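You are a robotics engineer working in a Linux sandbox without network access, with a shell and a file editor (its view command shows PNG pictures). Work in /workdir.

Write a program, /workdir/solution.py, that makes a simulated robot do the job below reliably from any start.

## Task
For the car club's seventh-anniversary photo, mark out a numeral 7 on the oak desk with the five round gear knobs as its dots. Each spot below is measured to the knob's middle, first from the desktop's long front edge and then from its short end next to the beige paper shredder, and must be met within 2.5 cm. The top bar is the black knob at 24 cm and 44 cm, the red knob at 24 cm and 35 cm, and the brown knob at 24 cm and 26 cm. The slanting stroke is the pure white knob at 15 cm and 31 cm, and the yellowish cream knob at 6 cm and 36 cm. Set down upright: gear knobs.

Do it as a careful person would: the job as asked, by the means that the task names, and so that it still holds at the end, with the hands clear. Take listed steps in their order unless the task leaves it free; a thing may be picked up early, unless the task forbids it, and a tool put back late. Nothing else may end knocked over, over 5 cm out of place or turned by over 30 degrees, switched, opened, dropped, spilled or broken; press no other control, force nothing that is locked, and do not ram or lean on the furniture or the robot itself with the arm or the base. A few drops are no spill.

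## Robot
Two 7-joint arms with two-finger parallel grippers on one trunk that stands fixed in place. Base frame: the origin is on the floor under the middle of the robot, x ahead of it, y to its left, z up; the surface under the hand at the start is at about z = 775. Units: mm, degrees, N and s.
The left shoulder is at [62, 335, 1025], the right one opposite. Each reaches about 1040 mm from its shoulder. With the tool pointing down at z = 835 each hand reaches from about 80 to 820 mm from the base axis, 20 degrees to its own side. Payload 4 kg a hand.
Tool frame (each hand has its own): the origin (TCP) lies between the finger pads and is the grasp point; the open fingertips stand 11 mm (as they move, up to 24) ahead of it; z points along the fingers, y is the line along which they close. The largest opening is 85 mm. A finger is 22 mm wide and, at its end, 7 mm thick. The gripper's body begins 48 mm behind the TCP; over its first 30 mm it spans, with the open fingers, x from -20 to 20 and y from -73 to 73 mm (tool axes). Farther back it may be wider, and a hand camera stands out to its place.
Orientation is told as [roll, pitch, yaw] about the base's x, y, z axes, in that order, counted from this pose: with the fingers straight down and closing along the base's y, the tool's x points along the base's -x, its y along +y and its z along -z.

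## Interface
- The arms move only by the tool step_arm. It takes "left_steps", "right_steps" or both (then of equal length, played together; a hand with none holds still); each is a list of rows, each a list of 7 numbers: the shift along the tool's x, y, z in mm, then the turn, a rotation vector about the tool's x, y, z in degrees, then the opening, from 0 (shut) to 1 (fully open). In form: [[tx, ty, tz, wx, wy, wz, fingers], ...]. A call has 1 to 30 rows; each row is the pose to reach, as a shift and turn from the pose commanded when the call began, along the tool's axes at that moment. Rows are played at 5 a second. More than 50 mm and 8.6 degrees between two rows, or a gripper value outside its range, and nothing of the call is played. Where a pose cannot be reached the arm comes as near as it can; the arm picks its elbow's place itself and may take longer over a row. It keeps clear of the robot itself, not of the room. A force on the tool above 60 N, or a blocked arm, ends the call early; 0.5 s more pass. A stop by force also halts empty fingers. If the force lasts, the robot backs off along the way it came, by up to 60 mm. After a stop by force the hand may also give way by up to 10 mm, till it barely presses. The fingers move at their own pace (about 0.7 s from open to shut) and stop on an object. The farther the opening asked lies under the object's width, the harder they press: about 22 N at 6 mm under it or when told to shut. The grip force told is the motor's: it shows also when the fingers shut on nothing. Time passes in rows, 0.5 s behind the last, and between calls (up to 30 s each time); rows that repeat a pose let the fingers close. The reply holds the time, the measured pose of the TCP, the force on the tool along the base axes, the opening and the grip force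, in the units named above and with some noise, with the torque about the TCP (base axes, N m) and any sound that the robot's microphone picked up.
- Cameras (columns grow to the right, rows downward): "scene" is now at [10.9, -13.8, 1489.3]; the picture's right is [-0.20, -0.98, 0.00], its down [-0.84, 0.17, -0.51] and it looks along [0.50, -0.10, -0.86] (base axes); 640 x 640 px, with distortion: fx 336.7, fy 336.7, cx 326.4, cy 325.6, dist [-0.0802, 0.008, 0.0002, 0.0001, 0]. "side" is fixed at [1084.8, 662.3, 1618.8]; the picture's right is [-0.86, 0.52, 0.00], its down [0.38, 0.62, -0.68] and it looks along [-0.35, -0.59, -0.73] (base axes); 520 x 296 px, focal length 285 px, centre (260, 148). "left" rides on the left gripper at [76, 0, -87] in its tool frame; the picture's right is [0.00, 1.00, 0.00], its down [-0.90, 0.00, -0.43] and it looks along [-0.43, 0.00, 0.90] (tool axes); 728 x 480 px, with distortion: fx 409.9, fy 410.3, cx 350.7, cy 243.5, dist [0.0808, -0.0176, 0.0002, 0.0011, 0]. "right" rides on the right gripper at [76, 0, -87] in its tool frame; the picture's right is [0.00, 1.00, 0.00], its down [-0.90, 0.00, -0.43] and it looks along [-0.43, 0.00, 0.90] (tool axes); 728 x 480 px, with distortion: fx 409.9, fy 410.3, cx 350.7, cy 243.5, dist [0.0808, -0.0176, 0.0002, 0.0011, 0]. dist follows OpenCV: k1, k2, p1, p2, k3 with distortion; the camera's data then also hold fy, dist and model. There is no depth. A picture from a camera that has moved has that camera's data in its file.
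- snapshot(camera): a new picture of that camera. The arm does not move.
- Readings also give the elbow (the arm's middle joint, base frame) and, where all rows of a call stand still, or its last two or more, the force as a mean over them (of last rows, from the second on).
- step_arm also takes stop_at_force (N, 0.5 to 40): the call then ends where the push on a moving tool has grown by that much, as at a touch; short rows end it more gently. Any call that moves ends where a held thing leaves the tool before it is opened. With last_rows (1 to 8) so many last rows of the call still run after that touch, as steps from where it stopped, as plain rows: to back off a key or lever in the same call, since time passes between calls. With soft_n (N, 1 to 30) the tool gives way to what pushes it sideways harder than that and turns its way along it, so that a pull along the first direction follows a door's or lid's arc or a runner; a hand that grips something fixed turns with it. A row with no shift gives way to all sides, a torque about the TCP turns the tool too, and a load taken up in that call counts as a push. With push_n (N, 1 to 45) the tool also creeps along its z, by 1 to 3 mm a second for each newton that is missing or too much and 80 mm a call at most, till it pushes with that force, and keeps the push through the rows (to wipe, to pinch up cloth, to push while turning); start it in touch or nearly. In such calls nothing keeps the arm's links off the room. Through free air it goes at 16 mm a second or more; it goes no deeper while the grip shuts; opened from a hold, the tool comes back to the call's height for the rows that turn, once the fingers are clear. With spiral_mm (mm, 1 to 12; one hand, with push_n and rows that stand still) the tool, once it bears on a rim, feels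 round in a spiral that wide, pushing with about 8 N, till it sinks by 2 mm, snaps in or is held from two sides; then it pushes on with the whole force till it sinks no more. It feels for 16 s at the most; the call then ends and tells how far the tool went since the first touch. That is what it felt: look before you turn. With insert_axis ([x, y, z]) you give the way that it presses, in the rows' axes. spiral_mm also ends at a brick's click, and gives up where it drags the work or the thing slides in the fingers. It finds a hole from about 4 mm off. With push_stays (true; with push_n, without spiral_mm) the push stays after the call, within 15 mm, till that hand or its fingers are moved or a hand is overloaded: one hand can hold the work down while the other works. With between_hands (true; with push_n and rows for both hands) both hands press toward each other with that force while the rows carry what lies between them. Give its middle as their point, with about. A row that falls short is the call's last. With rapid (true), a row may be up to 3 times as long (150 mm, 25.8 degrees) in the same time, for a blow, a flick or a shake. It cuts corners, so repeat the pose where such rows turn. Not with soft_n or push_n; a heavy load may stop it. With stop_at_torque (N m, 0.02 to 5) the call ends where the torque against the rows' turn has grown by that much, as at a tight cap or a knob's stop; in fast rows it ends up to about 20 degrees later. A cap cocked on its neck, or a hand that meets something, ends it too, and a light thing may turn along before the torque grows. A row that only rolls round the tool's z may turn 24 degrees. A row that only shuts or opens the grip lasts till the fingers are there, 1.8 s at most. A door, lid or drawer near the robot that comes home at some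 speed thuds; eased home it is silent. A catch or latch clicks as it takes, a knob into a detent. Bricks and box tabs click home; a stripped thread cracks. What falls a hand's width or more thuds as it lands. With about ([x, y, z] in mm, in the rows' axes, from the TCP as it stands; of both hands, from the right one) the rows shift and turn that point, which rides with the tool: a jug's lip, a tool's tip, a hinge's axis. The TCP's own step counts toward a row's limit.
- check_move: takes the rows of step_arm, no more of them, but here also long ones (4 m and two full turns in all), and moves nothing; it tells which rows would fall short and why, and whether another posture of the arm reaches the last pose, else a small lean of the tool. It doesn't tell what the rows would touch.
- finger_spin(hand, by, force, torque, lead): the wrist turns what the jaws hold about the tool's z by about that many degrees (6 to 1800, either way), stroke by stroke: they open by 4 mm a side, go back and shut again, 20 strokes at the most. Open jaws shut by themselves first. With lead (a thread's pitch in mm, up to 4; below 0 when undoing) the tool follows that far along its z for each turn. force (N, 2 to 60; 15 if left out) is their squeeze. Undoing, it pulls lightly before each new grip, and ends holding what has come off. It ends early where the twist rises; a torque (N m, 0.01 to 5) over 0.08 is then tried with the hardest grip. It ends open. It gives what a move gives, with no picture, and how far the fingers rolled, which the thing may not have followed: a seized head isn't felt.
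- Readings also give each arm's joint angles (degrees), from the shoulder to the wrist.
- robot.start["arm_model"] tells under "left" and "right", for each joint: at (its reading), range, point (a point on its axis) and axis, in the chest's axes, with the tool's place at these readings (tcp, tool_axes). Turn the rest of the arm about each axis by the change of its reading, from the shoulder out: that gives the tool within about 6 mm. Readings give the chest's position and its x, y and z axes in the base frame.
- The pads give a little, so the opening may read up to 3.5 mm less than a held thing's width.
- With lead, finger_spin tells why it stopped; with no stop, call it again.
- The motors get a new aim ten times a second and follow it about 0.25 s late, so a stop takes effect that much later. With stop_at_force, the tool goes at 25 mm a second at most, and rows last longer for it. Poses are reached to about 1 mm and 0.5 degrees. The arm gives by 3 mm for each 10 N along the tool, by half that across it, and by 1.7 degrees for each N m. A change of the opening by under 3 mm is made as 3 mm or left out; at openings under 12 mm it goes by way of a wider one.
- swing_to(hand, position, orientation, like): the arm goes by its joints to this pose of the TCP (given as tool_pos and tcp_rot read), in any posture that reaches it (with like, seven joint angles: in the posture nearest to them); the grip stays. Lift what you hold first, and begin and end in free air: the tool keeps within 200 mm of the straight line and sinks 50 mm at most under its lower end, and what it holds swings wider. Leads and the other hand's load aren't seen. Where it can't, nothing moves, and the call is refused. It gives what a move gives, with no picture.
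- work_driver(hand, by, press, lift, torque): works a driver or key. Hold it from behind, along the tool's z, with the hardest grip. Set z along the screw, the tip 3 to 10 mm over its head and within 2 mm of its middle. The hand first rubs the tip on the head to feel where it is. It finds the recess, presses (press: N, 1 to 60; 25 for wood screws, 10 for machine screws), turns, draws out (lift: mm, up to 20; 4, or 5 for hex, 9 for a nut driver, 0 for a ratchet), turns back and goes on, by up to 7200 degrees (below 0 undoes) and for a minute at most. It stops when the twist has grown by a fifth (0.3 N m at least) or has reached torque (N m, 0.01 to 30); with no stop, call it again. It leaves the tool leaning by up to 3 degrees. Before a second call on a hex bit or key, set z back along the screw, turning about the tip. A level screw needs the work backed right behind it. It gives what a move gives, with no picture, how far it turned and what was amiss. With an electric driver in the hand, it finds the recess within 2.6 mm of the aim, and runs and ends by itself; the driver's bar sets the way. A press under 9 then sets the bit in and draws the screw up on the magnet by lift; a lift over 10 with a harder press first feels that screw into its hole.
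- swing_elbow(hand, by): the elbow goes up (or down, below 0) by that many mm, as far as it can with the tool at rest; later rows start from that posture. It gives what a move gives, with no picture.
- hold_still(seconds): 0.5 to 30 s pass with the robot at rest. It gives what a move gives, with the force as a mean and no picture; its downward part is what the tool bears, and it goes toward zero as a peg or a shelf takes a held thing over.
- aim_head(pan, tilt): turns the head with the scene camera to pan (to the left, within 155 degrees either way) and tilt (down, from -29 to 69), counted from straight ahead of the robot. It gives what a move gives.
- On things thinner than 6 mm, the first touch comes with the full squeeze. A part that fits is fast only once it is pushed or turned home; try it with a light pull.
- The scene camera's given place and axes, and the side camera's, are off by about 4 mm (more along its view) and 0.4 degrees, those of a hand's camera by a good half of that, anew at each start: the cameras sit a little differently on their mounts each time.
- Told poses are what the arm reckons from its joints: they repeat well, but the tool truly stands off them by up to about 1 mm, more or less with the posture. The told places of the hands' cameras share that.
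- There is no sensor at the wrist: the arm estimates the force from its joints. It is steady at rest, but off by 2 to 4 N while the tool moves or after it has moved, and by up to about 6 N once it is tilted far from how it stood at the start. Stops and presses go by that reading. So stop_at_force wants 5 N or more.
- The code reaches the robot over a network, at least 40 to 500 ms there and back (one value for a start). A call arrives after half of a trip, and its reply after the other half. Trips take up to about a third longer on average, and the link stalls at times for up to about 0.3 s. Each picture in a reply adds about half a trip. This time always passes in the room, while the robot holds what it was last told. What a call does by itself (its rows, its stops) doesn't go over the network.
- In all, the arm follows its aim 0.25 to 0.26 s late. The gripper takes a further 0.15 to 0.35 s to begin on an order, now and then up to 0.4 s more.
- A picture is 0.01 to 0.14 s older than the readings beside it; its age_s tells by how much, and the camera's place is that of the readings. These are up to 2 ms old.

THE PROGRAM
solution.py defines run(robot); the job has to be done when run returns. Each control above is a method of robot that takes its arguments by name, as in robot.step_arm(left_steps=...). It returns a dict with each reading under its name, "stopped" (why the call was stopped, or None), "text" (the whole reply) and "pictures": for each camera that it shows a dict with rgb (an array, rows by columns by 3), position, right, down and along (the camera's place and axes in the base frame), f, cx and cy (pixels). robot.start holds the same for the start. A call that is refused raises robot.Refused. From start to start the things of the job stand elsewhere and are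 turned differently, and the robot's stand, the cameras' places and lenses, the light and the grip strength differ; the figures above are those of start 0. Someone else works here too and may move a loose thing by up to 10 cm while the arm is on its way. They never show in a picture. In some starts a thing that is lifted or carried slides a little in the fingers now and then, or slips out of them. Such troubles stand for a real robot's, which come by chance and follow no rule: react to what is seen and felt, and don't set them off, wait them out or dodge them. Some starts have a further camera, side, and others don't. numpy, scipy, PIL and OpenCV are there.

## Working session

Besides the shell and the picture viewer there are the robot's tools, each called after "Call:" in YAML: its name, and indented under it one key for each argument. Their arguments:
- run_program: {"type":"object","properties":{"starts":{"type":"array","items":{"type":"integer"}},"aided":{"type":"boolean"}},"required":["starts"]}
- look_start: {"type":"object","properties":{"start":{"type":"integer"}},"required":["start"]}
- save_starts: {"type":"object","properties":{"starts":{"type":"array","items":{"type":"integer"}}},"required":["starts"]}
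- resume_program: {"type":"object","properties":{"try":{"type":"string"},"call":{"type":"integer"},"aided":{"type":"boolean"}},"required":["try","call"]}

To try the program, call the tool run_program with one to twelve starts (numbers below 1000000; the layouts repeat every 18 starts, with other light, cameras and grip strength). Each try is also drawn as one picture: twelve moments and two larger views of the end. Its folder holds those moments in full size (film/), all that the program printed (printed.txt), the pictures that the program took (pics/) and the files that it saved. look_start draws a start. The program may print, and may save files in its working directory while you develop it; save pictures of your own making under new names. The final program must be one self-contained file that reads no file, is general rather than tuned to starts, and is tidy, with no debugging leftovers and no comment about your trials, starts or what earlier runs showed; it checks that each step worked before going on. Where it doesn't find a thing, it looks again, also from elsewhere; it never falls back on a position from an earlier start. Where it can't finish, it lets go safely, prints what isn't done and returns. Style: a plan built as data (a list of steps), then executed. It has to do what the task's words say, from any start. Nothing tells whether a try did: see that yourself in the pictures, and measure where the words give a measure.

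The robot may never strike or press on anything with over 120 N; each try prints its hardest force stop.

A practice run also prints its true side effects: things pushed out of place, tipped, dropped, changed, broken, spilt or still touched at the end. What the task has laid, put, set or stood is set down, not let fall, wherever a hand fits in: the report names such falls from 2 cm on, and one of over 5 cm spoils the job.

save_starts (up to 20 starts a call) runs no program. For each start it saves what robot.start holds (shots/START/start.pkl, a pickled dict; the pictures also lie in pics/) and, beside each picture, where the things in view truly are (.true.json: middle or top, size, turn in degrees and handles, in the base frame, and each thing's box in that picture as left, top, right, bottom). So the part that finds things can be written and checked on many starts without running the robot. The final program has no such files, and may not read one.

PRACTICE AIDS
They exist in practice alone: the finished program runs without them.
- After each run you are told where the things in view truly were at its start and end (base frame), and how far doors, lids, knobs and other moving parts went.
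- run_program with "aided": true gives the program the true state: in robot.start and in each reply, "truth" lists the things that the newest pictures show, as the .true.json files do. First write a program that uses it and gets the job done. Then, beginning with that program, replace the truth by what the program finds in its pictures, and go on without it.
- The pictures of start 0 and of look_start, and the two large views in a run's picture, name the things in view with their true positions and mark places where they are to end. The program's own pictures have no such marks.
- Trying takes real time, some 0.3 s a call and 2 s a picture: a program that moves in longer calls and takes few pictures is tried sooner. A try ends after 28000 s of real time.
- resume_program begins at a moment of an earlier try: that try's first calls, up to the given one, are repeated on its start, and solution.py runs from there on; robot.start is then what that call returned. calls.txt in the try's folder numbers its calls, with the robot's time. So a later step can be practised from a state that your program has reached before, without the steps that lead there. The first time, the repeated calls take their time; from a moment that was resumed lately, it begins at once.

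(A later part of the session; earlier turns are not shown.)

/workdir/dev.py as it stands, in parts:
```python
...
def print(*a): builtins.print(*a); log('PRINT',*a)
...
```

Call:
run_program:
  starts: [300,301,302,303,304,305,306,307,308,309,310,311]

```text
start 300: the program ran to its end; ended at 288 s after 139 calls; force stops 0; side effects: none; picture: runs/016_start300/film.png
truly, at the start (base frame, mm): gear knob middle [793.0, 72.0, 799.0], turned 87.0 degrees; oak desk top [771.0, 78.0, 775.0], turned -135.0 degrees; gear knob middle [758.0, 154.0, 799.0], turned 176.0 degrees; gear knob middle [882.0, 123.0, 799.0], turned 169.0 degrees; gear knob middle [813.0, 220.0, 799.0], turned -45.0 degrees; gear knob middle [426.0, -225.0, 799.0], turned 113.0 degrees; CD case middle [709.0, -471.0, 1207.0], turned -135.0 degrees; CD case middle [724.0, -455.0, 1207.0], turned -135.0 degrees; CD case middle [732.0, -447.0, 1207.0], turned -135.0 degrees; CD case middle [739.0, -439.0, 1207.0], turned -135.0 degrees; CD case middle [685.0, -494.0, 1207.0], turned -135.0 degrees; CD case middle [702.0, -480.0, 1207.0], turned -135.0 degrees; CD case middle [748.0, -432.0, 1207.0], turned -135.0 degrees; CD case middle [720.0, -466.0, 1207.0], turned -135.0 degrees; CD case middle [696.0, -489.0, 1207.0], turned -135.0 degrees; CD case middle [757.0, -425.0, 1207.0], turned -135.0 degrees
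truly, at the end (base frame, mm): gear knob middle [767.0, -75.0, 799.0], turned 73.0 degrees; oak desk top [771.0, 78.0, 775.0], turned -135.0 degrees; gear knob middle [703.0, -139.0, 799.0], turned -82.0 degrees; gear knob middle [639.0, -205.0, 799.0], turned 141.0 degrees; gear knob middle [611.0, -104.0, 799.0], turned -75.0 degrees; gear knob middle [581.0, -4.0, 799.0], turned 138.0 degrees; CD case middle [685.0, -494.0, 1207.0], turned -135.0 degrees; CD case middle [696.0, -489.0, 1207.0], turned -135.0 degrees; CD case middle [702.0, -480.0, 1207.0], turned -135.0 degrees; CD case middle [709.0, -471.0, 1207.0], turned -135.0 degrees
truly, parts that move: label printer print key slides from 0 (shut) to 3 (open) mm: -0 at the start, -0 to -0 on the way, -0 at the end; laptop lid turns from 0 (shut) to 100 (open) degrees: -0 at the start, -0 to -0 on the way, -0 at the end; keyboard pad3 key slides from 0 (shut) to 3 (open) mm: -0 at the start, -0 to -0 on the way, -0 at the end; keyboard pad2 key slides from 0 (shut) to 3 (open) mm: -0 at the start, -0 to -0 on the way, -0 at the end; keyboard pad1 key slides from 0 (shut) to 3 (open) mm: -0 at the start, -0 to -0 on the way, -0 at the end; keyboard pad0 key slides from 0 (shut) to 3 (open) mm: -0 at the start, -0 to -0 on the way, -0 at the end; keyboard enter key slides from 0 (shut) to 3 (open) mm: -0 at the start, -0 to -0 on the way, -0 at the end; keyboard tray slides from 0 (shut) to 200 (open) mm: 170 at the start, 170 to 170 on the way, 170 at the end
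red knob: it slipped out of the fingers; looking again
cream knob: it slipped out of the fingers; looking again
Done: all five knobs stand on their spots.

start 301: the program ran to its end; ended at 187 s after 85 calls; force stops 0; side effects: none; picture: runs/016_start301/film.png
truly, at the start (base frame, mm): gear knob middle [747.0, 101.0, 799.0], turned 75.0 degrees; oak desk top [665.0, 113.0, 775.0], turned -135.0 degrees; gear knob middle [665.0, 175.0, 799.0], turned 57.0 degrees; gear knob middle [810.0, 187.0, 799.0], turned 31.0 degrees; gear knob middle [730.0, 227.0, 799.0], turned 83.0 degrees; gear knob middle [343.0, -194.0, 799.0], turned -125.0 degrees; label printer print key middle [589.0, -334.0, 877.0], slid to -0.0 (shut 0.0, open 3.0); CD case middle [633.0, -404.0, 1207.0], turned -135.0 degrees; CD case middle [642.0, -397.0, 1207.0], turned -135.0 degrees; CD case middle [626.0, -412.0, 1207.0], turned -135.0 degrees; CD case middle [651.0, -390.0, 1207.0], turned -135.0 degrees; CD case middle [665.0, -374.0, 1207.0], turned -135.0 degrees; label printer lid middle [697.0, -372.0, 893.0], turned to -0.0 degrees (shut 0.0, open 80.0); CD case middle [618.0, -420.0, 1207.0], turned -135.0 degrees; CD case middle [660.0, -384.0, 1207.0], turned -135.0 degrees; CD case middle [603.0, -435.0, 1207.0], turned -135.0 degrees
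truly, at the end (base frame, mm): gear knob middle [661.0, -37.0, 799.0], turned 62.0 degrees; oak desk top [665.0, 113.0, 775.0], turned -135.0 degrees; gear knob middle [597.0, -100.0, 799.0], turned 32.0 degrees; gear knob middle [535.0, -166.0, 799.0], turned -5.0 degrees; gear knob middle [503.0, -64.0, 799.0], turned 50.0 degrees; gear knob middle [475.0, 36.0, 799.0], turned -99.0 degrees; CD case middle [579.0, -458.0, 1207.0], turned -135.0 degrees; CD case middle [590.0, -453.0, 1207.0], turned -135.0 degrees; CD case middle [596.0, -444.0, 1207.0], turned -135.0 degrees; CD case middle [603.0, -435.0, 1207.0], turned -135.0 degrees; CD case middle [613.0, -430.0, 1207.0], turned -135.0 degrees; CD case middle [618.0, -420.0, 1207.0], turned -135.0 degrees; CD case middle [626.0, -412.0, 1207.0], turned -135.0 degrees; CD case middle [633.0, -404.0, 1207.0], turned -135.0 degrees; CD case middle [642.0, -397.0, 1207.0], turned -135.0 degrees; CD case middle [651.0, -390.0, 1207.0], turned -135.0 degrees
truly, parts that move: label printer print key slides from 0 (shut) to 3 (open) mm: -0 at the start, -0 to -0 on the way, -0 at the end; label printer lid turns from 0 (shut) to 80 (open) degrees: -0 at the start, -0 to -0 on the way, -0 at the end; laptop lid turns from 0 (shut) to 100 (open) degrees: -0 at the start, -0 to -0 on the way, -0 at the end; computer power key slides from 0 (shut) to 3 (open) mm: -0 at the start, -0 to -0 on the way, -0 at the end; keyboard tray slides from 0 (shut) to 200 (open) mm: 170 at the start, 170 to 170 on the way, 170 at the end; top desk drawer slides from 0 (shut) to 450 (open) mm: 0 at the start, 0 to 0 on the way, 0 at the end; keyboard enter key slides from 0 (shut) to 3 (open) mm: -0 at the start, -0 to -0 on the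 way, -0 at the end; middle desk drawer slides from 0 (shut) to 450 (open) mm: 0 at the start, 0 to 0 on the way, 0 at the end
Done: all five knobs stand on their spots.

start 302: the program ran to its end; ended at 191 s after 92 calls; force stops 0; side effects: none; picture: runs/016_start302/film.png
truly, at the start (base frame, mm): gear knob middle [799.0, 92.0, 799.0], turned -45.0 degrees; oak desk top [735.0, 113.0, 775.0], turned -135.0 degrees; gear knob middle [704.0, 145.0, 799.0], turned -124.0 degrees; gear knob middle [870.0, 191.0, 799.0], turned -45.0 degrees; gear knob middle [805.0, 222.0, 799.0], turned 172.0 degrees; gear knob middle [397.0, -208.0, 799.0], turned -18.0 degrees; label printer print key middle [660.0, -334.0, 877.0], slid to -0.0 (shut 0.0, open 3.0); CD case middle [689.0, -420.0, 1207.0], turned -135.0 degrees; CD case middle [697.0, -412.0, 1207.0], turned -135.0 degrees; CD case middle [704.0, -404.0, 1207.0], turned -135.0 degrees; CD case middle [674.0, -435.0, 1207.0], turned -135.0 degrees; CD case middle [713.0, -397.0, 1207.0], turned -135.0 degrees; CD case middle [667.0, -444.0, 1207.0], turned -135.0 degrees; CD case middle [684.0, -430.0, 1207.0], turned -135.0 degrees; CD case middle [650.0, -458.0, 1207.0], turned -135.0 degrees; CD case middle [722.0, -390.0, 1207.0], turned -135.0 degrees
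truly, at the end (base frame, mm): gear knob middle [732.0, -42.0, 799.0], turned -56.0 degrees; oak desk top [735.0, 113.0, 775.0], turned -135.0 degrees; gear knob middle [666.0, -105.0, 799.0], turned -141.0 degrees; gear knob middle [602.0, -170.0, 799.0], turned -74.0 degrees; gear knob middle [577.0, -68.0, 799.0], turned 146.0 degrees; gear knob middle [547.0, 32.0, 799.0], turned 10.0 degrees; CD case middle [650.0, -458.0, 1207.0], turned -135.0 degrees; CD case middle [660.0, -453.0, 1207.0], turned -135.0 degrees; CD case middle [667.0, -444.0, 1207.0], turned -135.0 degrees; CD case middle [674.0, -435.0, 1207.0], turned -135.0 degrees; CD case middle [684.0, -430.0, 1207.0], turned -135.0 degrees; CD case middle [689.0, -420.0, 1207.0], turned -135.0 degrees
truly, parts that move: label printer print key slides from 0 (shut) to 3 (open) mm: -0 at the start, -0 to -0 on the way, -0 at the end; laptop lid turns from 0 (shut) to 100 (open) degrees: -0 at the start, -0 to -0 on the way, -0 at the end; keyboard pad3 key slides from 0 (shut) to 3 (open) mm: -0 at the start, -0 to -0 on the way, -0 at the end; keyboard pad2 key slides from 0 (shut) to 3 (open) mm: -0 at the start, -0 to -0 on the way, -0 at the end; computer power key slides from 0 (shut) to 3 (open) mm: -0 at the start, -0 to -0 on the way, -0 at the end; keyboard pad1 key slides from 0 (shut) to 3 (open) mm: -0 at the start, -0 to -0 on the way, -0 at the end; keyboard pad0 key slides from 0 (shut) to 3 (open) mm: -0 at the start, -0 to -0 on the way, -0 at the end; keyboard tray slides from 0 (shut) to 200 (open) mm: 170 at the start, 170 to 170 on the way, 170 at the end
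Done: all five knobs stand on their spots.

start 303: the program ran to its end; ended at 227 s after 98 calls; force stops 0; side effects: none; picture: runs/016_start303/film.png
truly, at the start (base frame, mm): gear knob middle [728.0, 22.0, 799.0], turned -45.0 degrees; oak desk top [665.0, 43.0, 775.0], turned -135.0 degrees; gear knob middle [629.0, 92.0, 799.0], turned -45.0 degrees; gear knob middle [790.0, 107.0, 799.0], turned 96.0 degrees; gear knob middle [687.0, 183.0, 799.0], turned 152.0 degrees; gear knob middle [297.0, -277.0, 799.0], turned 95.0 degrees; label printer print key middle [589.0, -405.0, 877.0], slid to -0.0 (shut 0.0, open 3.0); CD case middle [681.0, -428.0, 1207.0], turned -135.0 degrees; CD case middle [688.0, -420.0, 1207.0], turned -135.0 degrees; CD case middle [665.0, -444.0, 1207.0], turned -135.0 degrees; CD case middle [703.0, -404.0, 1207.0], turned -135.0 degrees; CD case middle [696.0, -413.0, 1207.0], turned -135.0 degrees; CD case middle [675.0, -438.0, 1207.0], turned -135.0 degrees; CD case middle [711.0, -397.0, 1207.0], turned -135.0 degrees; CD case middle [651.0, -461.0, 1207.0], turned -135.0 degrees; CD case middle [642.0, -468.0, 1207.0], turned -135.0 degrees
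truly, at the end (base frame, mm): gear knob middle [661.0, -108.0, 799.0], turned -58.0 degrees; oak desk top [665.0, 43.0, 775.0], turned -135.0 degrees; gear knob middle [595.0, -174.0, 799.0], turned -67.0 degrees; gear knob middle [532.0, -239.0, 799.0], turned 63.0 degrees; gear knob middle [503.0, -139.0, 799.0], turned 121.0 degrees; gear knob middle [473.0, -38.0, 799.0], turned 122.0 degrees; CD case middle [579.0, -529.0, 1207.0], turned -135.0 degrees; CD case middle [590.0, -524.0, 1207.0], turned -135.0 degrees; CD case middle [596.0, -515.0, 1207.0], turned -135.0 degrees; CD case middle [603.0, -506.0, 1207.0], turned -135.0 degrees; CD case middle [614.0, -501.0, 1207.0], turned -135.0 degrees; CD case middle [618.0, -491.0, 1207.0], turned -135.0 degrees; CD case middle [626.0, -483.0, 1207.0], turned -135.0 degrees; CD case middle [633.0, -474.0, 1207.0], turned -135.0 degrees; CD case middle [642.0, -468.0, 1207.0], turned -135.0 degrees; CD case middle [651.0, -461.0, 1207.0], turned -135.0 degrees
truly, parts that move: label printer print key slides from 0 (shut) to 3 (open) mm: -0 at the start, -0 to -0 on the way, -0 at the end; laptop lid turns from 0 (shut) to 100 (open) degrees: -0 at the start, -0 to -0 on the way, -0 at the end; top desk drawer slides from 0 (shut) to 450 (open) mm: 0 at the start, 0 to 0 on the way, 0 at the end; label printer lid turns from 0 (shut) to 80 (open) degrees: -0 at the start, -0 to -0 on the way, -0 at the end; keyboard tray slides from 0 (shut) to 200 (open) mm: 170 at the start, 170 to 170 on the way, 170 at the end; computer power key slides from 0 (shut) to 3 (open) mm: -0 at the start, -0 to -0 on the way, -0 at the end; keyboard enter key slides from 0 (shut) to 3 (open) mm: -0 at the start, -0 to -0 on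 the way, -0 at the end; middle desk drawer slides from 0 (shut) to 450 (open) mm: 0 at the start, 0 to 0 on the way, 0 at the end
white knob: it slipped out of the fingers; looking again
Done: all five knobs stand on their spots.

start 304: the program ran to its end; ended at 183 s after 91 calls; force stops 0; side effects: none; picture: runs/016_start304/film.png
truly, at the start (base frame, mm): gear knob middle [739.0, 7.0, 799.0], turned 110.0 degrees; oak desk top [665.0, 43.0, 775.0], turned -135.0 degrees; gear knob middle [660.0, 99.0, 799.0], turned -157.0 degrees; gear knob middle [778.0, 89.0, 799.0], turned -154.0 degrees; gear knob middle [733.0, 157.0, 799.0], turned 97.0 degrees; gear knob middle [359.0, -235.0, 799.0], turned 144.0 degrees; label printer print key middle [589.0, -405.0, 877.0], slid to -0.0 (shut 0.0, open 3.0); CD case middle [633.0, -474.0, 1207.0], turned -135.0 degrees; CD case middle [642.0, -468.0, 1207.0], turned -135.0 degrees; CD case middle [626.0, -483.0, 1207.0], turned -135.0 degrees; CD case middle [651.0, -461.0, 1207.0], turned -135.0 degrees; CD case middle [618.0, -491.0, 1207.0], turned -135.0 degrees; CD case middle [660.0, -455.0, 1207.0], turned -135.0 degrees; CD case middle [603.0, -506.0, 1207.0], turned -135.0 degrees; CD case middle [614.0, -501.0, 1207.0], turned -135.0 degrees; CD case middle [596.0, -515.0, 1207.0], turned -135.0 degrees
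truly, at the end (base frame, mm): gear knob middle [661.0, -109.0, 799.0], turned 98.0 degrees; oak desk top [665.0, 43.0, 775.0], turned -135.0 degrees; gear knob middle [597.0, -171.0, 799.0], turned -179.0 degrees; gear knob middle [530.0, -241.0, 799.0], turned 175.0 degrees; gear knob middle [506.0, -137.0, 799.0], turned 65.0 degrees; gear knob middle [476.0, -36.0, 799.0], turned 165.0 degrees; CD case middle [579.0, -529.0, 1207.0], turned -135.0 degrees; CD case middle [590.0, -524.0, 1207.0], turned -135.0 degrees; CD case middle [596.0, -515.0, 1207.0], turned -135.0 degrees; CD case middle [603.0, -506.0, 1207.0], turned -135.0 degrees; CD case middle [614.0, -501.0, 1207.0], turned -135.0 degrees; CD case middle [618.0, -491.0, 1207.0], turned -135.0 degrees; CD case middle [626.0, -483.0, 1207.0], turned -135.0 degrees; CD case middle [633.0, -474.0, 1207.0], turned -135.0 degrees; CD case middle [642.0, -468.0, 1207.0], turned -135.0 degrees; CD case middle [651.0, -461.0, 1207.0], turned -135.0 degrees
truly, parts that move: label printer print key slides from 0 (shut) to 3 (open) mm: -0 at the start, -0 to -0 on the way, -0 at the end; laptop lid turns from 0 (shut) to 100 (open) degrees: -0 at the start, -0 to -0 on the way, -0 at the end; computer power key slides from 0 (shut) to 3 (open) mm: -0 at the start, -0 to -0 on the way, -0 at the end; keyboard tray slides from 0 (shut) to 200 (open) mm: 170 at the start, 170 to 170 on the way, 170 at the end; keyboard enter key slides from 0 (shut) to 3 (open) mm: -0 at the start, -0 to -0 on the way, -0 at the end; top desk drawer slides from 0 (shut) to 450 (open) mm: 0 at the start, 0 to 0 on the way, 0 at the end; label printer lid turns from 0 (shut) to 80 (open) degrees: -0 at the start, -0 to -0 on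 the way, -0 at the end; middle desk drawer slides from 0 (shut) to 450 (open) mm: 0 at the start, 0 to 0 on the way, 0 at the end
Done: all five knobs stand on their spots.

start 305: the program ran to its end; ended at 326 s after 170 calls; force stops 0; side effects: none; picture: runs/016_start305/film.png
truly, at the start (base frame, mm): gear knob middle [777.0, 46.0, 799.0], turned 87.0 degrees; oak desk top [700.0, 78.0, 775.0], turned -135.0 degrees; gear knob middle [665.0, 128.0, 799.0], turned -45.0 degrees; gear knob middle [834.0, 156.0, 799.0], turned -45.0 degrees; gear knob middle [767.0, 195.0, 799.0], turned -41.0 degrees; gear knob middle [378.0, -201.0, 799.0], turned 95.0 degrees; label printer print key middle [625.0, -370.0, 877.0], slid to -0.0 (shut 0.0, open 3.0); CD case middle [654.0, -455.0, 1207.0], turned -135.0 degrees; CD case middle [661.0, -447.0, 1207.0], turned -135.0 degrees; CD case middle [638.0, -471.0, 1207.0], turned -135.0 degrees; CD case middle [669.0, -439.0, 1207.0], turned -135.0 degrees; CD case middle [632.0, -480.0, 1207.0], turned -135.0 degrees; CD case middle [614.0, -494.0, 1207.0], turned -135.0 degrees; CD case middle [677.0, -432.0, 1207.0], turned -135.0 degrees; CD case middle [649.0, -466.0, 1207.0], turned -135.0 degrees; CD case middle [625.0, -489.0, 1207.0], turned -135.0 degrees
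truly, at the end (base frame, mm): gear knob middle [700.0, -71.0, 799.0], turned 76.0 degrees; oak desk top [700.0, 78.0, 775.0], turned -135.0 degrees; gear knob middle [634.0, -134.0, 799.0], turned -66.0 degrees; gear knob middle [571.0, -200.0, 799.0], turned -78.0 degrees; gear knob middle [541.0, -98.0, 799.0], turned -71.0 degrees; gear knob middle [512.0, 3.0, 799.0], turned 117.0 degrees; CD case middle [614.0, -494.0, 1207.0], turned -135.0 degrees; CD case middle [625.0, -489.0, 1207.0], turned -135.0 degrees; CD case middle [632.0, -480.0, 1207.0], turned -135.0 degrees; CD case middle [638.0, -471.0, 1207.0], turned -135.0 degrees; CD case middle [649.0, -466.0, 1207.0], turned -135.0 degrees; CD case middle [654.0, -455.0, 1207.0], turned -135.0 degrees; CD case middle [661.0, -447.0, 1207.0], turned -135.0 degrees; CD case middle [669.0, -439.0, 1207.0], turned -135.0 degrees; CD case middle [677.0, -432.0, 1207.0], turned -135.0 degrees; CD case middle [686.0, -425.0, 1207.0], turned -135.0 degrees
truly, parts that move: label printer print key slides from 0 (shut) to 3 (open) mm: -0 at the start, -0 to -0 on the way, -0 at the end; laptop lid turns from 0 (shut) to 100 (open) degrees: -0 at the start, -0 to -0 on the way, -0 at the end; keyboard enter key slides from 0 (shut) to 3 (open) mm: -0 at the start, -0 to -0 on the way, -0 at the end; keyboard pad0 key slides from 0 (shut) to 3 (open) mm: -0 at the start, -0 to -0 on the way, -0 at the end; computer power key slides from 0 (shut) to 3 (open) mm: -0 at the start, -0 to -0 on the way, -0 at the end; top desk drawer slides from 0 (shut) to 450 (open) mm: 0 at the start, 0 to 0 on the way, 0 at the end; keyboard tray slides from 0 (shut) to 200 (open) mm: 170 at the start, 170 to 170 on the way,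 170 at the end; label printer lid turns from 0 (shut) to 80 (open) degrees: -0 at the start, -0 to -0 on the way, -0 at the end
place brown failed: no clear view of the brown knob
white knob: it slipped out of the fingers; looking again
white knob: it is no longer where it was seen; looking again
cream knob: it slipped out of the fingers; looking again
cream knob: it slipped out of the fingers; looking again
Done: all five knobs stand on their spots.

start 306: the program ran to its end; ended at 177 s after 86 calls; force stops 0; side effects: none; picture: runs/016_start306/film.png
truly, at the start (base frame, mm): gear knob middle [764.0, -14.0, 799.0], turned -45.0 degrees; oak desk top [700.0, 7.0, 775.0], turned -135.0 degrees; gear knob middle [696.0, 89.0, 799.0], turned -166.0 degrees; gear knob middle [845.0, 101.0, 799.0], turned -39.0 degrees; gear knob middle [771.0, 130.0, 799.0], turned 11.0 degrees; gear knob middle [341.0, -298.0, 799.0], turned 59.0 degrees; label printer print key middle [625.0, -440.0, 877.0], slid to -0.0 (shut 0.0, open 3.0); CD case middle [716.0, -464.0, 1207.0], turned -135.0 degrees; CD case middle [723.0, -456.0, 1207.0], turned -135.0 degrees; CD case middle [701.0, -480.0, 1207.0], turned -135.0 degrees; CD case middle [739.0, -440.0, 1207.0], turned -135.0 degrees; CD case middle [732.0, -448.0, 1207.0], turned -135.0 degrees; CD case middle [677.0, -503.0, 1207.0], turned -135.0 degrees; CD case middle [710.0, -474.0, 1207.0], turned -135.0 degrees; CD case middle [686.0, -496.0, 1207.0], turned -135.0 degrees; CD case middle [669.0, -510.0, 1207.0], turned -135.0 degrees
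truly, at the end (base frame, mm): gear knob middle [697.0, -142.0, 799.0], turned -56.0 degrees; oak desk top [700.0, 7.0, 775.0], turned -135.0 degrees; gear knob middle [632.0, -205.0, 799.0], turned 171.0 degrees; gear knob middle [572.0, -271.0, 799.0], turned -73.0 degrees; gear knob middle [541.0, -168.0, 799.0], turned -19.0 degrees; gear knob middle [511.0, -71.0, 799.0], turned 83.0 degrees; CD case middle [614.0, -564.0, 1207.0], turned -135.0 degrees; CD case middle [625.0, -559.0, 1207.0], turned -135.0 degrees; CD case middle [632.0, -550.0, 1207.0], turned -135.0 degrees; CD case middle [638.0, -541.0, 1207.0], turned -135.0 degrees; CD case middle [649.0, -537.0, 1207.0], turned -135.0 degrees; CD case middle [654.0, -526.0, 1207.0], turned -135.0 degrees; CD case middle [661.0, -518.0, 1207.0], turned -135.0 degrees; CD case middle [669.0, -510.0, 1207.0], turned -135.0 degrees; CD case middle [677.0, -503.0, 1207.0], turned -135.0 degrees; label printer print key middle [625.0, -440.0, 877.0], slid to -0.0 (shut 0.0, open 3.0)
truly, parts that move: label printer print key slides from 0 (shut) to 3 (open) mm: -0 at the start, -0 to -0 on the way, -0 at the end; keyboard pad6 key slides from 0 (shut) to 3 (open) mm: -0 at the start, -0 to -0 on the way, -0 at the end; laptop lid turns from 0 (shut) to 100 (open) degrees: -0 at the start, -0 to -0 on the way, -0 at the end; keyboard pad5 key slides from 0 (shut) to 3 (open) mm: -0 at the start, -0 to -0 on the way, -0 at the end; keyboard pad3 key slides from 0 (shut) to 3 (open) mm: -0 at the start, -0 to -0 on the way, -0 at the end; keyboard pad4 key slides from 0 (shut) to 3 (open) mm: -0 at the start, -0 to -0 on the way, -0 at the end; keyboard pad2 key slides from 0 (shut) to 3 (open) mm: -0 at the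 start, -0 to -0 on the way, -0 at the end; keyboard pad1 key slides from 0 (shut) to 3 (open) mm: -0 at the start, -0 to -0 on the way, -0 at the end
Done: all five knobs stand on their spots.

start 307: the program ran to its end; ended at 177 s after 85 calls; force stops 0; side effects: none; picture: runs/016_start307/film.png
truly, at the start (base frame, mm): gear knob middle [783.0, 118.0, 799.0], turned 118.0 degrees; oak desk top [735.0, 113.0, 775.0], turned -135.0 degrees; gear knob middle [705.0, 178.0, 799.0], turned -159.0 degrees; gear knob middle [874.0, 246.0, 799.0], turned 17.0 degrees; gear knob middle [791.0, 275.0, 799.0], turned -71.0 degrees; gear knob middle [417.0, -148.0, 799.0], turned -45.0 degrees; label printer lid middle [768.0, -372.0, 893.0], turned to -0.0 degrees (shut 0.0, open 80.0); label printer middle [737.0, -341.0, 825.0], turned -135.0 degrees; CD case middle [704.0, -404.0, 1207.0], turned -135.0 degrees; CD case middle [713.0, -397.0, 1207.0], turned -135.0 degrees; CD case middle [697.0, -412.0, 1207.0], turned -135.0 degrees; CD case middle [736.0, -374.0, 1207.0], turned -135.0 degrees; CD case middle [722.0, -390.0, 1207.0], turned -135.0 degrees; CD case middle [689.0, -420.0, 1207.0], turned -135.0 degrees; CD case middle [751.0, -357.0, 1207.0], turned -135.0 degrees; CD case middle [731.0, -384.0, 1207.0], turned -135.0 degrees
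truly, at the end (base frame, mm): gear knob middle [733.0, -41.0, 799.0], turned 105.0 degrees; oak desk top [735.0, 113.0, 775.0], turned -135.0 degrees; gear knob middle [668.0, -103.0, 799.0], turned 180.0 degrees; gear knob middle [605.0, -168.0, 799.0], turned -20.0 degrees; gear knob middle [576.0, -67.0, 799.0], turned -103.0 degrees; gear knob middle [549.0, 31.0, 799.0], turned -23.0 degrees; CD case middle [650.0, -458.0, 1207.0], turned -135.0 degrees; CD case middle [660.0, -453.0, 1207.0], turned -135.0 degrees; CD case middle [667.0, -444.0, 1207.0], turned -135.0 degrees; CD case middle [674.0, -435.0, 1207.0], turned -135.0 degrees; CD case middle [684.0, -430.0, 1207.0], turned -135.0 degrees; CD case middle [689.0, -420.0, 1207.0], turned -135.0 degrees
truly, parts that move: label printer lid turns from 0 (shut) to 80 (open) degrees: -0 at the start, -0 to -0 on the way, -0 at the end; label printer print key slides from 0 (shut) to 3 (open) mm: -0 at the start, -0 to -0 on the way, -0 at the end; keyboard pad3 key slides from 0 (shut) to 3 (open) mm: -0 at the start, -0 to -0 on the way, -0 at the end; keyboard pad2 key slides from 0 (shut) to 3 (open) mm: -0 at the start, -0 to -0 on the way, -0 at the end; keyboard pad1 key slides from 0 (shut) to 3 (open) mm: -0 at the start, -0 to -0 on the way, -0 at the end; keyboard pad0 key slides from 0 (shut) to 3 (open) mm: -0 at the start, -0 to -0 on the way, -0 at the end; keyboard enter key slides from 0 (shut) to 3 (open) mm: -0 at the start, -0 to -0 on the way, -0 at the end; computer power key slides from 0 (shut) to 3 (open) mm: -0 at the start, -0 to -0 on the way, -0 at the end
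Done: all five knobs stand on their spots.

start 308: the program ran to its end; ended at 204 s after 90 calls; force stops 0; side effects: none; picture: runs/016_start308/film.png
truly, at the start (base frame, mm): gear knob middle [728.0, 92.0, 799.0], turned -45.0 degrees; oak desk top [665.0, 113.0, 775.0], turned -135.0 degrees; gear knob middle [676.0, 178.0, 799.0], turned 150.0 degrees; gear knob middle [768.0, 162.0, 799.0], turned 97.0 degrees; gear knob middle [717.0, 236.0, 799.0], turned 107.0 degrees; gear knob middle [376.0, -167.0, 799.0], turned 36.0 degrees; label printer print key middle [589.0, -334.0, 877.0], slid to -0.0 (shut 0.0, open 3.0); CD case middle [633.0, -404.0, 1207.0], turned -135.0 degrees; CD case middle [642.0, -397.0, 1207.0], turned -135.0 degrees; CD case middle [665.0, -374.0, 1207.0], turned -135.0 degrees; CD case middle [651.0, -390.0, 1207.0], turned -135.0 degrees; CD case middle [626.0, -412.0, 1207.0], turned -135.0 degrees; CD case middle [618.0, -420.0, 1207.0], turned -135.0 degrees; CD case middle [660.0, -384.0, 1207.0], turned -135.0 degrees; CD case middle [675.0, -367.0, 1207.0], turned -135.0 degrees; CD case middle [603.0, -435.0, 1207.0], turned -135.0 degrees
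truly, at the end (base frame, mm): gear knob middle [663.0, -38.0, 799.0], turned -57.0 degrees; oak desk top [665.0, 113.0, 775.0], turned -135.0 degrees; gear knob middle [597.0, -100.0, 799.0], turned 115.0 degrees; gear knob middle [536.0, -166.0, 799.0], turned 65.0 degrees; gear knob middle [506.0, -65.0, 799.0], turned 73.0 degrees; gear knob middle [478.0, 34.0, 799.0], turned 58.0 degrees; CD case middle [579.0, -458.0, 1207.0], turned -135.0 degrees; CD case middle [590.0, -453.0, 1207.0], turned -135.0 degrees; CD case middle [596.0, -444.0, 1207.0], turned -135.0 degrees; CD case middle [603.0, -435.0, 1207.0], turned -135.0 degrees; CD case middle [613.0, -430.0, 1207.0], turned -135.0 degrees; CD case middle [618.0, -420.0, 1207.0], turned -135.0 degrees; CD case middle [626.0, -412.0, 1207.0], turned -135.0 degrees; CD case middle [633.0, -404.0, 1207.0], turned -135.0 degrees; CD case middle [642.0, -397.0, 1207.0], turned -135.0 degrees; CD case middle [651.0, -390.0, 1207.0], turned -135.0 degrees
truly, parts that move: label printer print key slides from 0 (shut) to 3 (open) mm: -0 at the start, -0 to -0 on the way, -0 at the end; laptop lid turns from 0 (shut) to 100 (open) degrees: -0 at the start, -0 to -0 on the way, -0 at the end; keyboard pad0 key slides from 0 (shut) to 3 (open) mm: -0 at the start, -0 to -0 on the way, -0 at the end; keyboard tray slides from 0 (shut) to 200 (open) mm: 170 at the start, 170 to 170 on the way, 170 at the end; keyboard enter key slides from 0 (shut) to 3 (open) mm: -0 at the start, -0 to -0 on the way, -0 at the end; computer power key slides from 0 (shut) to 3 (open) mm: -0 at the start, -0 to -0 on the way, -0 at the end; label printer lid turns from 0 (shut) to 80 (open) degrees: -0 at the start, -0 to -0 on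 the way, -0 at the end; middle desk drawer slides from 0 (shut) to 450 (open) mm: 0 at the start, 0 to 0 on the way, 0 at the end
Done: all five knobs stand on their spots.

start 309: the program ran to its end; ended at 203 s after 84 calls; force stops 0; side effects: none; picture: runs/016_start309/film.png
truly, at the start (base frame, mm): gear knob middle [755.0, 72.0, 799.0], turned 174.0 degrees; oak desk top [665.0, 43.0, 775.0], turned -135.0 degrees; gear knob middle [666.0, 135.0, 799.0], turned 115.0 degrees; gear knob middle [804.0, 131.0, 799.0], turned -175.0 degrees; gear knob middle [707.0, 184.0, 799.0], turned -45.0 degrees; gear knob middle [331.0, -237.0, 799.0], turned -173.0 degrees; label printer print key middle [589.0, -405.0, 877.0], slid to -0.0 (shut 0.0, open 3.0); CD case middle [688.0, -420.0, 1207.0], turned -135.0 degrees; CD case middle [703.0, -404.0, 1207.0], turned -135.0 degrees; CD case middle [681.0, -428.0, 1207.0], turned -135.0 degrees; CD case middle [696.0, -413.0, 1207.0], turned -135.0 degrees; CD case middle [711.0, -397.0, 1207.0], turned -135.0 degrees; CD case middle [665.0, -444.0, 1207.0], turned -135.0 degrees; CD case middle [675.0, -438.0, 1207.0], turned -135.0 degrees; CD case middle [651.0, -461.0, 1207.0], turned -135.0 degrees; CD case middle [722.0, -392.0, 1207.0], turned -135.0 degrees
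truly, at the end (base frame, mm): gear knob middle [665.0, -104.0, 799.0], turned 159.0 degrees; oak desk top [665.0, 43.0, 775.0], turned -135.0 degrees; gear knob middle [601.0, -168.0, 799.0], turned 60.0 degrees; gear knob middle [537.0, -232.0, 799.0], turned 152.0 degrees; gear knob middle [508.0, -131.0, 799.0], turned -77.0 degrees; gear knob middle [478.0, -32.0, 799.0], turned -150.0 degrees; CD case middle [579.0, -529.0, 1207.0], turned -135.0 degrees; CD case middle [590.0, -524.0, 1207.0], turned -135.0 degrees; CD case middle [596.0, -515.0, 1207.0], turned -135.0 degrees; CD case middle [603.0, -506.0, 1207.0], turned -135.0 degrees; CD case middle [614.0, -501.0, 1207.0], turned -135.0 degrees; CD case middle [618.0, -491.0, 1207.0], turned -135.0 degrees; CD case middle [626.0, -483.0, 1207.0], turned -135.0 degrees; CD case middle [633.0, -474.0, 1207.0], turned -135.0 degrees; CD case middle [642.0, -468.0, 1207.0], turned -135.0 degrees; CD case middle [651.0, -461.0, 1207.0], turned -135.0 degrees
truly, parts that move: label printer print key slides from 0 (shut) to 3 (open) mm: -0 at the start, -0 to -0 on the way, -0 at the end; laptop lid turns from 0 (shut) to 100 (open) degrees: -0 at the start, -0 to -0 on the way, -0 at the end; keyboard pad6 key slides from 0 (shut) to 3 (open) mm: -0 at the start, -0 to -0 on the way, -0 at the end; keyboard pad3 key slides from 0 (shut) to 3 (open) mm: -0 at the start, -0 to -0 on the way, -0 at the end; keyboard pad2 key slides from 0 (shut) to 3 (open) mm: -0 at the start, -0 to -0 on the way, -0 at the end; keyboard pad1 key slides from 0 (shut) to 3 (open) mm: -0 at the start, -0 to -0 on the way, -0 at the end; keyboard pad0 key slides from 0 (shut) to 3 (open) mm: -0 at the start, -0 to -0 on the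 way, -0 at the end; top desk drawer slides from 0 (shut) to 450 (open) mm: 0 at the start, 0 to 0 on the way, 0 at the end
Done: all five knobs stand on their spots.

start 310: the program ran to its end; ended at 241 s after 96 calls; force stops 0; side effects: none; picture: runs/016_start310/film.png
truly, at the start (base frame, mm): gear knob middle [795.0, 53.0, 799.0], turned 149.0 degrees; oak desk top [735.0, 43.0, 775.0], turned -135.0 degrees; gear knob middle [696.0, 113.0, 799.0], turned -99.0 degrees; gear knob middle [843.0, 108.0, 799.0], turned -74.0 degrees; gear knob middle [775.0, 205.0, 799.0], turned -154.0 degrees; gear knob middle [372.0, -237.0, 799.0], turned 75.0 degrees; label printer print key middle [660.0, -405.0, 877.0], slid to -0.0 (shut 0.0, open 3.0); label printer lid middle [768.0, -442.0, 893.0], turned to -0.0 degrees (shut 0.0, open 80.0); label printer middle [737.0, -412.0, 825.0], turned -135.0 degrees; CD case middle [736.0, -444.0, 1207.0], turned -135.0 degrees; CD case middle [704.0, -474.0, 1207.0], turned -135.0 degrees; CD case middle [713.0, -467.0, 1207.0], turned -135.0 degrees; CD case middle [751.0, -428.0, 1207.0], turned -135.0 degrees; CD case middle [722.0, -461.0, 1207.0], turned -135.0 degrees; CD case middle [759.0, -420.0, 1207.0], turned -135.0 degrees; CD case middle [697.0, -483.0, 1207.0], turned -135.0 degrees
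truly, at the end (base frame, mm): gear knob middle [733.0, -105.0, 799.0], turned 171.0 degrees; oak desk top [735.0, 43.0, 775.0], turned -135.0 degrees; gear knob middle [669.0, -169.0, 799.0], turned -119.0 degrees; gear knob middle [607.0, -235.0, 799.0], turned -104.0 degrees; gear knob middle [577.0, -134.0, 799.0], turned 174.0 degrees; gear knob middle [547.0, -34.0, 799.0], turned 99.0 degrees; CD case middle [650.0, -529.0, 1207.0], turned -135.0 degrees; CD case middle [660.0, -524.0, 1207.0], turned -135.0 degrees; CD case middle [667.0, -515.0, 1207.0], turned -135.0 degrees; CD case middle [674.0, -506.0, 1207.0], turned -135.0 degrees; CD case middle [684.0, -501.0, 1207.0], turned -135.0 degrees; CD case middle [689.0, -491.0, 1207.0], turned -135.0 degrees; CD case middle [697.0, -483.0, 1207.0], turned -135.0 degrees; CD case middle [704.0, -474.0, 1207.0], turned -135.0 degrees
truly, parts that move: label printer print key slides from 0 (shut) to 3 (open) mm: -0 at the start, -0 to -0 on the way, -0 at the end; label printer lid turns from 0 (shut) to 80 (open) degrees: -0 at the start, -0 to -0 on the way, -0 at the end; laptop lid turns from 0 (shut) to 100 (open) degrees: -0 at the start, -0 to -0 on the way, -0 at the end; keyboard pad3 key slides from 0 (shut) to 3 (open) mm: -0 at the start, -0 to -0 on the way, -0 at the end; keyboard pad2 key slides from 0 (shut) to 3 (open) mm: -0 at the start, -0 to -0 on the way, -0 at the end; keyboard pad1 key slides from 0 (shut) to 3 (open) mm: -0 at the start, -0 to -0 on the way, -0 at the end; computer power key slides from 0 (shut) to 3 (open) mm: -0 at the start, -0 to -0 on the way, -0 at the end; keyboard pad0 key slides from 0 (shut) to 3 (open) mm: -0 at the start, -0 to -0 on the way, -0 at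 the end
black knob: it is no longer where it was seen; looking again
Done: all five knobs stand on their spots.

start 311: the program ran to its end; ended at 186 s after 91 calls; force stops 0; side effects: none; picture: runs/016_start311/film.png
truly, at the start (base frame, mm): gear knob middle [704.0, 38.0, 799.0], turned 166.0 degrees; oak desk top [665.0, 43.0, 775.0], turned -135.0 degrees; gear knob middle [615.0, 82.0, 799.0], turned -76.0 degrees; gear knob middle [791.0, 105.0, 799.0], turned -96.0 degrees; gear knob middle [707.0, 184.0, 799.0], turned -45.0 degrees; gear knob middle [347.0, -236.0, 799.0], turned 118.0 degrees; label printer print key middle [589.0, -405.0, 877.0], slid to -0.0 (shut 0.0, open 3.0); CD case middle [633.0, -474.0, 1207.0], turned -135.0 degrees; CD case middle [642.0, -468.0, 1207.0], turned -135.0 degrees; CD case middle [651.0, -461.0, 1207.0], turned -135.0 degrees; CD case middle [626.0, -483.0, 1207.0], turned -135.0 degrees; CD case middle [618.0, -491.0, 1207.0], turned -135.0 degrees; CD case middle [660.0, -455.0, 1207.0], turned -135.0 degrees; CD case middle [603.0, -506.0, 1207.0], turned -135.0 degrees; CD case middle [614.0, -501.0, 1207.0], turned -135.0 degrees; CD case middle [711.0, -397.0, 1207.0], turned -135.0 degrees
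truly, at the end (base frame, mm): gear knob middle [664.0, -109.0, 799.0], turned 154.0 degrees; oak desk top [665.0, 43.0, 775.0], turned -135.0 degrees; gear knob middle [599.0, -171.0, 799.0], turned -95.0 degrees; gear knob middle [537.0, -236.0, 799.0], turned -129.0 degrees; gear knob middle [506.0, -136.0, 799.0], turned -78.0 degrees; gear knob middle [477.0, -36.0, 799.0], turned 141.0 degrees; CD case middle [579.0, -529.0, 1207.0], turned -135.0 degrees; CD case middle [590.0, -524.0, 1207.0], turned -135.0 degrees; CD case middle [596.0, -515.0, 1207.0], turned -135.0 degrees; CD case middle [603.0, -506.0, 1207.0], turned -135.0 degrees; CD case middle [614.0, -501.0, 1207.0], turned -135.0 degrees; CD case middle [618.0, -491.0, 1207.0], turned -135.0 degrees; CD case middle [626.0, -483.0, 1207.0], turned -135.0 degrees; CD case middle [633.0, -474.0, 1207.0], turned -135.0 degrees; CD case middle [642.0, -468.0, 1207.0], turned -135.0 degrees; CD case middle [651.0, -461.0, 1207.0], turned -135.0 degrees
truly, parts that move: label printer print key slides from 0 (shut) to 3 (open) mm: -0 at the start, -0 to -0 on the way, -0 at the end; laptop lid turns from 0 (shut) to 100 (open) degrees: -0 at the start, -0 to -0 on the way, -0 at the end; keyboard pad0 key slides from 0 (shut) to 3 (open) mm: -0 at the start, -0 to -0 on the way, -0 at the end; top desk drawer slides from 0 (shut) to 450 (open) mm: 0 at the start, 0 to 0 on the way, 0 at the end; label printer lid turns from 0 (shut) to 80 (open) degrees: -0 at the start, -0 to -0 on the way, -0 at the end; keyboard tray slides from 0 (shut) to 200 (open) mm: 170 at the start, 170 to 170 on the way, 170 at the end; computer power key slides from 0 (shut) to 3 (open) mm: -0 at the start, -0 to -0 on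 the way, -0 at the end; keyboard enter key slides from 0 (shut) to 3 (open) mm: -0 at the start, -0 to -0 on the way, -0 at the end
Done: all five knobs stand on their spots.
```

```bash
cd /workdir && cat > chk.py <<'EOF'
import numpy as np,sys
G=np.array([(-7,-148.5),(-70.7,-212),(-134.4,-275.8),(-162.6,-176.8),(-190.9,-77.8)])
for line in sys.stdin:
    v=list(map(float,line.split()))
    if not v: continue
    d=np.array(v[1:3]); k=np.array(v[3:]).reshape(5,2)
    e=k-d-G
    print(int(v[0]), np.round(np.linalg.norm(e,axis=1),1), 'mean',e.mean(0).round(1))
EOF
python chk.py <<'EOF'
300 771 78 767 -75 703 -139 639 -205 611 -104 581 -4
301 665 113 661 -37 597 -100 535 -166 503 -64 475 36
302 735 113 732 -42 666 -105 602 -170 577 -68 547 32
303 665 43 661 -108 595 -174 532 -239 503 -139 473 -38
304 665 43 661 -109 597 -171 530 -241 506 -137 476 -36
305 700 78 700 -71 634 -134 571 -200 541 -98 512 3
306 700 7 697 -142 632 -205 572 -271 541 -168 511 -71
307 735 113 733 -41 668 -103 605 -168 576 -67 549 31
308 665 113 663 -38 597 -100 536 -166 506 -65 478 34
309 665 43 665 -104 601 -168 537 -232 508 -131 478 -32
310 735 43 733 -105 669 -169 607 -235 577 -134 547 -34
311 665 43 664 -109 599 -171 537 -236 506 -136 477 -36
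EOF
ls runs/016_start305 runs/016_start305/pics | head -150; cat runs/016_start305/calls.txt | cut -c1-110 | sed -n 1,110p; cat sh.py
```

```text
300 [5.4 5.7 7.6 5.8 4.3] mean [ 2.3 -5.2]
301 [3.4 2.9 5.4 0.6 1.2] mean [ 2.3 -1. ]
302 [7.6 6.2 7.3 6.2 4.3] mean [ 2.9 -5.4]
303 [3.9 5.  6.4 5.2 3.4] mean [ 0.9 -4.4]
304 [4.6 3.4 8.2 4.8 2.2] mean [ 2.1 -3.6]
305 [7.  4.7 5.8 3.7 4. ] mean [4.7 0.2]
306 [4.  2.7 6.8 4.  1.9] mean [ 3.7 -0.2]
307 [7.4 5.4 6.8 4.8 6.5] mean [ 4.3 -4.4]
308 [5.6 2.9 6.3 3.8 4.1] mean [ 4.1 -1.8]
309 [7.2 6.8 6.4 6.3 4.8] mean [5.9 1.8]
310 [5.  4.7 6.8 4.6 3. ] mean [ 4.7 -0.2]
311 [6.9 5.1 7.2 4.2 3.1] mean [ 4.7 -2.4]
runs/016_start305:
calls.txt
film
film.png
pics
printed.txt
solution.py

runs/016_start305/pics:
000_left.json
000_left.png
000_right.json
000_right.png
000_scene.json
000_scene.png
000_side.json
000_side.png
006_scene.json
006_scene.png
009_left.json
009_left.png
011_left.json
011_left.png
014_scene.json
014_scene.png
016_left.json
016_left.png
019_left.json
019_left.png
022_left.json
022_left.png
024_left.json
024_left.png
027_left.json
027_left.png
038_left.json
038_left.png
040_left.json
040_left.png
043_left.json
043_left.png
054_left.json
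054_left.png
057_left.json
057_left.png
059_left.json
059_left.png
062_left.json
062_left.png
064_left.json
064_left.png
067_left.json
067_left.png
069_left.json
069_left.png
071_left.json
071_left.png
074_left.json
074_left.png
076_left.json
076_left.png
079_left.json
079_left.png
081_left.json
081_left.png
084_left.json
084_left.png
091_left.json
091_left.png
093_left.json
093_left.png
096_left.json
096_left.png
098_left.json
098_left.png
101_left.json
101_left.png
104_left.json
104_left.png
106_left.json
106_left.png
108_left.json
108_left.png
110_left.json
110_left.png
120_left.json
120_left.png
122_left.json
122_left.png
125_left.json
125_left.png
132_left.json
132_left.png
134_left.json
134_left.png
136_left.json
136_left.png
139_left.json
139_left.png
146_left.json
146_left.png
148_left.json
148_left.png
150_left.json
150_left.png
152_left.json
152_left.png
162_left.json
162_left.png
164_left.json
164_left.png
166_left.json
166_left.png
168_left.json
168_left.png
171_scene.json
171_scene.png
173_left.json
173_left.png
175_left.json
175_left.png
177_left.json
177_left.png
179_left.json
179_left.png
182_left.json
182_left.png
184_left.json
184_left.png
186_left.json
186_left.png
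198_left.json
198_left.png
200_left.json
200_left.png
202_scene.json
202_scene.png
1 3.3 s step_arm
2 10.0 s step_arm
3 11.4 s step_arm
4 12.7 s aim_head
5 13.0 s snapshot
6 19.3 s step_arm
7 19.5 s snapshot
8 22.2 s step_arm
9 22.5 s snapshot
10 28.2 s step_arm
11 28.5 s snapshot
12 33.3 s step_arm
13 33.5 s snapshot
14 36.3 s step_arm
15 36.5 s snapshot
16 41.1 s step_arm
17 41.4 s snapshot
18 45.4 s step_arm
19 45.7 s snapshot
20 48.1 s step_arm
21 48.4 s snapshot
22 51.7 s step_arm
23 53.7 s step_arm
24 57.6 s step_arm
25 61.0 s step_arm
26 63.1 s step_arm
27 64.9 s step_arm
28 66.4 s step_arm
29 66.7 s snapshot
30 69.8 s step_arm
31 70.0 s snapshot
32 71.9 s step_arm
33 72.2 s snapshot
34 75.5 s step_arm
35 77.8 s step_arm
36 84.1 s step_arm
37 87.6 s step_arm
38 89.3 s step_arm
39 91.1 s step_arm
40 92.4 s step_arm
41 92.7 s snapshot
42 95.1 s step_arm
43 95.3 s snapshot
44 97.8 s step_arm
45 98.0 s snapshot
46 101.1 s step_arm
47 101.3 s snapshot
48 103.8 s step_arm
49 104.1 s snapshot
50 106.8 s step_arm
51 107.1 s snapshot
52 109.4 s step_arm
53 109.6 s snapshot
54 112.4 s step_arm
55 112.6 s snapshot
56 115.0 s step_arm
57 115.2 s snapshot
58 118.2 s step_arm
59 118.4 s snapshot
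60 120.9 s step_arm
61 121.2 s snapshot
62 124.9 s step_arm
63 125.1 s snapshot
64 127.5 s step_arm
65 127.7 s snapshot
66 131.1 s step_arm
67 133.0 s step_arm
68 139.6 s step_arm
69 141.2 s step_arm
70 143.2 s step_arm
71 143.5 s snapshot
72 146.3 s step_arm
73 146.6 s snapshot
74 149.3 s step_arm
75 149.5 s snapshot
76 152.2 s step_arm
77 152.5 s snapshot
78 154.0 s step_arm
79 156.1 s step_arm
80 156.3 s snapshot
81 158.6 s step_arm
82 158.9 s snapshot
83 161.2 s step_arm
84 161.4 s snapshot
85 164.1 s step_arm
86 164.4 s snapshot
87 166.9 s step_arm
88 167.1 s snapshot
89 170.5 s step_arm
90 172.7 s step_arm
91 175.7 s step_arm
92 178.8 s step_arm
93 181.0 s step_arm
94 182.7 s step_arm
95 184.7 s step_arm
96 185.0 s snapshot
97 188.1 s step_arm
98 188.3 s snapshot
99 190.8 s step_arm
100 191.0 s snapshot
101 194.3 s step_arm
102 196.6 s step_arm
103 199.5 s step_arm
104 201.0 s step_arm
105 203.0 s step_arm
106 203.2 s snapshot
107 205.9 s step_arm
108 206.2 s snapshot
109 208.8 s step_arm
110 209.1 s snapshot
from t_desk import *
import sys
ims=[]
for arg in sys.argv[1:]:
  r,ns=arg.split(':'); ns=eval('['+ns+']')
  a=rd(files(r,'000')[0]); D=tdesk(a['truth']) if a['truth'] else None
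  if D is None:
    l=[x for x in open(f'runs/{r}/log.txt') if x.startswith('DESK')][0].replace('[',' ').replace(']',' ').split()[1:]; D=Desk(np.array(l[:3],float),float(l[3]))
  for n in ns:
    d=rd(files(r,f'{n:03d}_')[0]); v=vw(d); S=[s for s in find_knobs(v,D) if s.score>.25]
    K=[t for t in d['truth'] or [] if t['name']=='gear knob']
    print(r,n,[(s.kind,round(s.score,2),int(min([flat_distance(t['centre'],s.head) for t in K],default=-1)),*([round(s.yellowness,2)] if s.kind=='pale' else [])) for s in S[:7]])
    im=d['pic']['rgb'].copy()
    for s in S:
        p=v.project(s.head[None])[0][0]; cv2.putText(im,f'{s.kind[:3]}{s.score:.2f}',(int(p[0])+12,int(p[1])),0,.6,(0,255,0),2)
    if im.shape[0]>480: im=im[80:560]
    cv2.putText(im,str(n),(10,30),0,1,(255,255,0),2); ims.append(cv2.resize(im,None,fx=.5,fy=.5))
mont(ims,4,'v/h.png')
```

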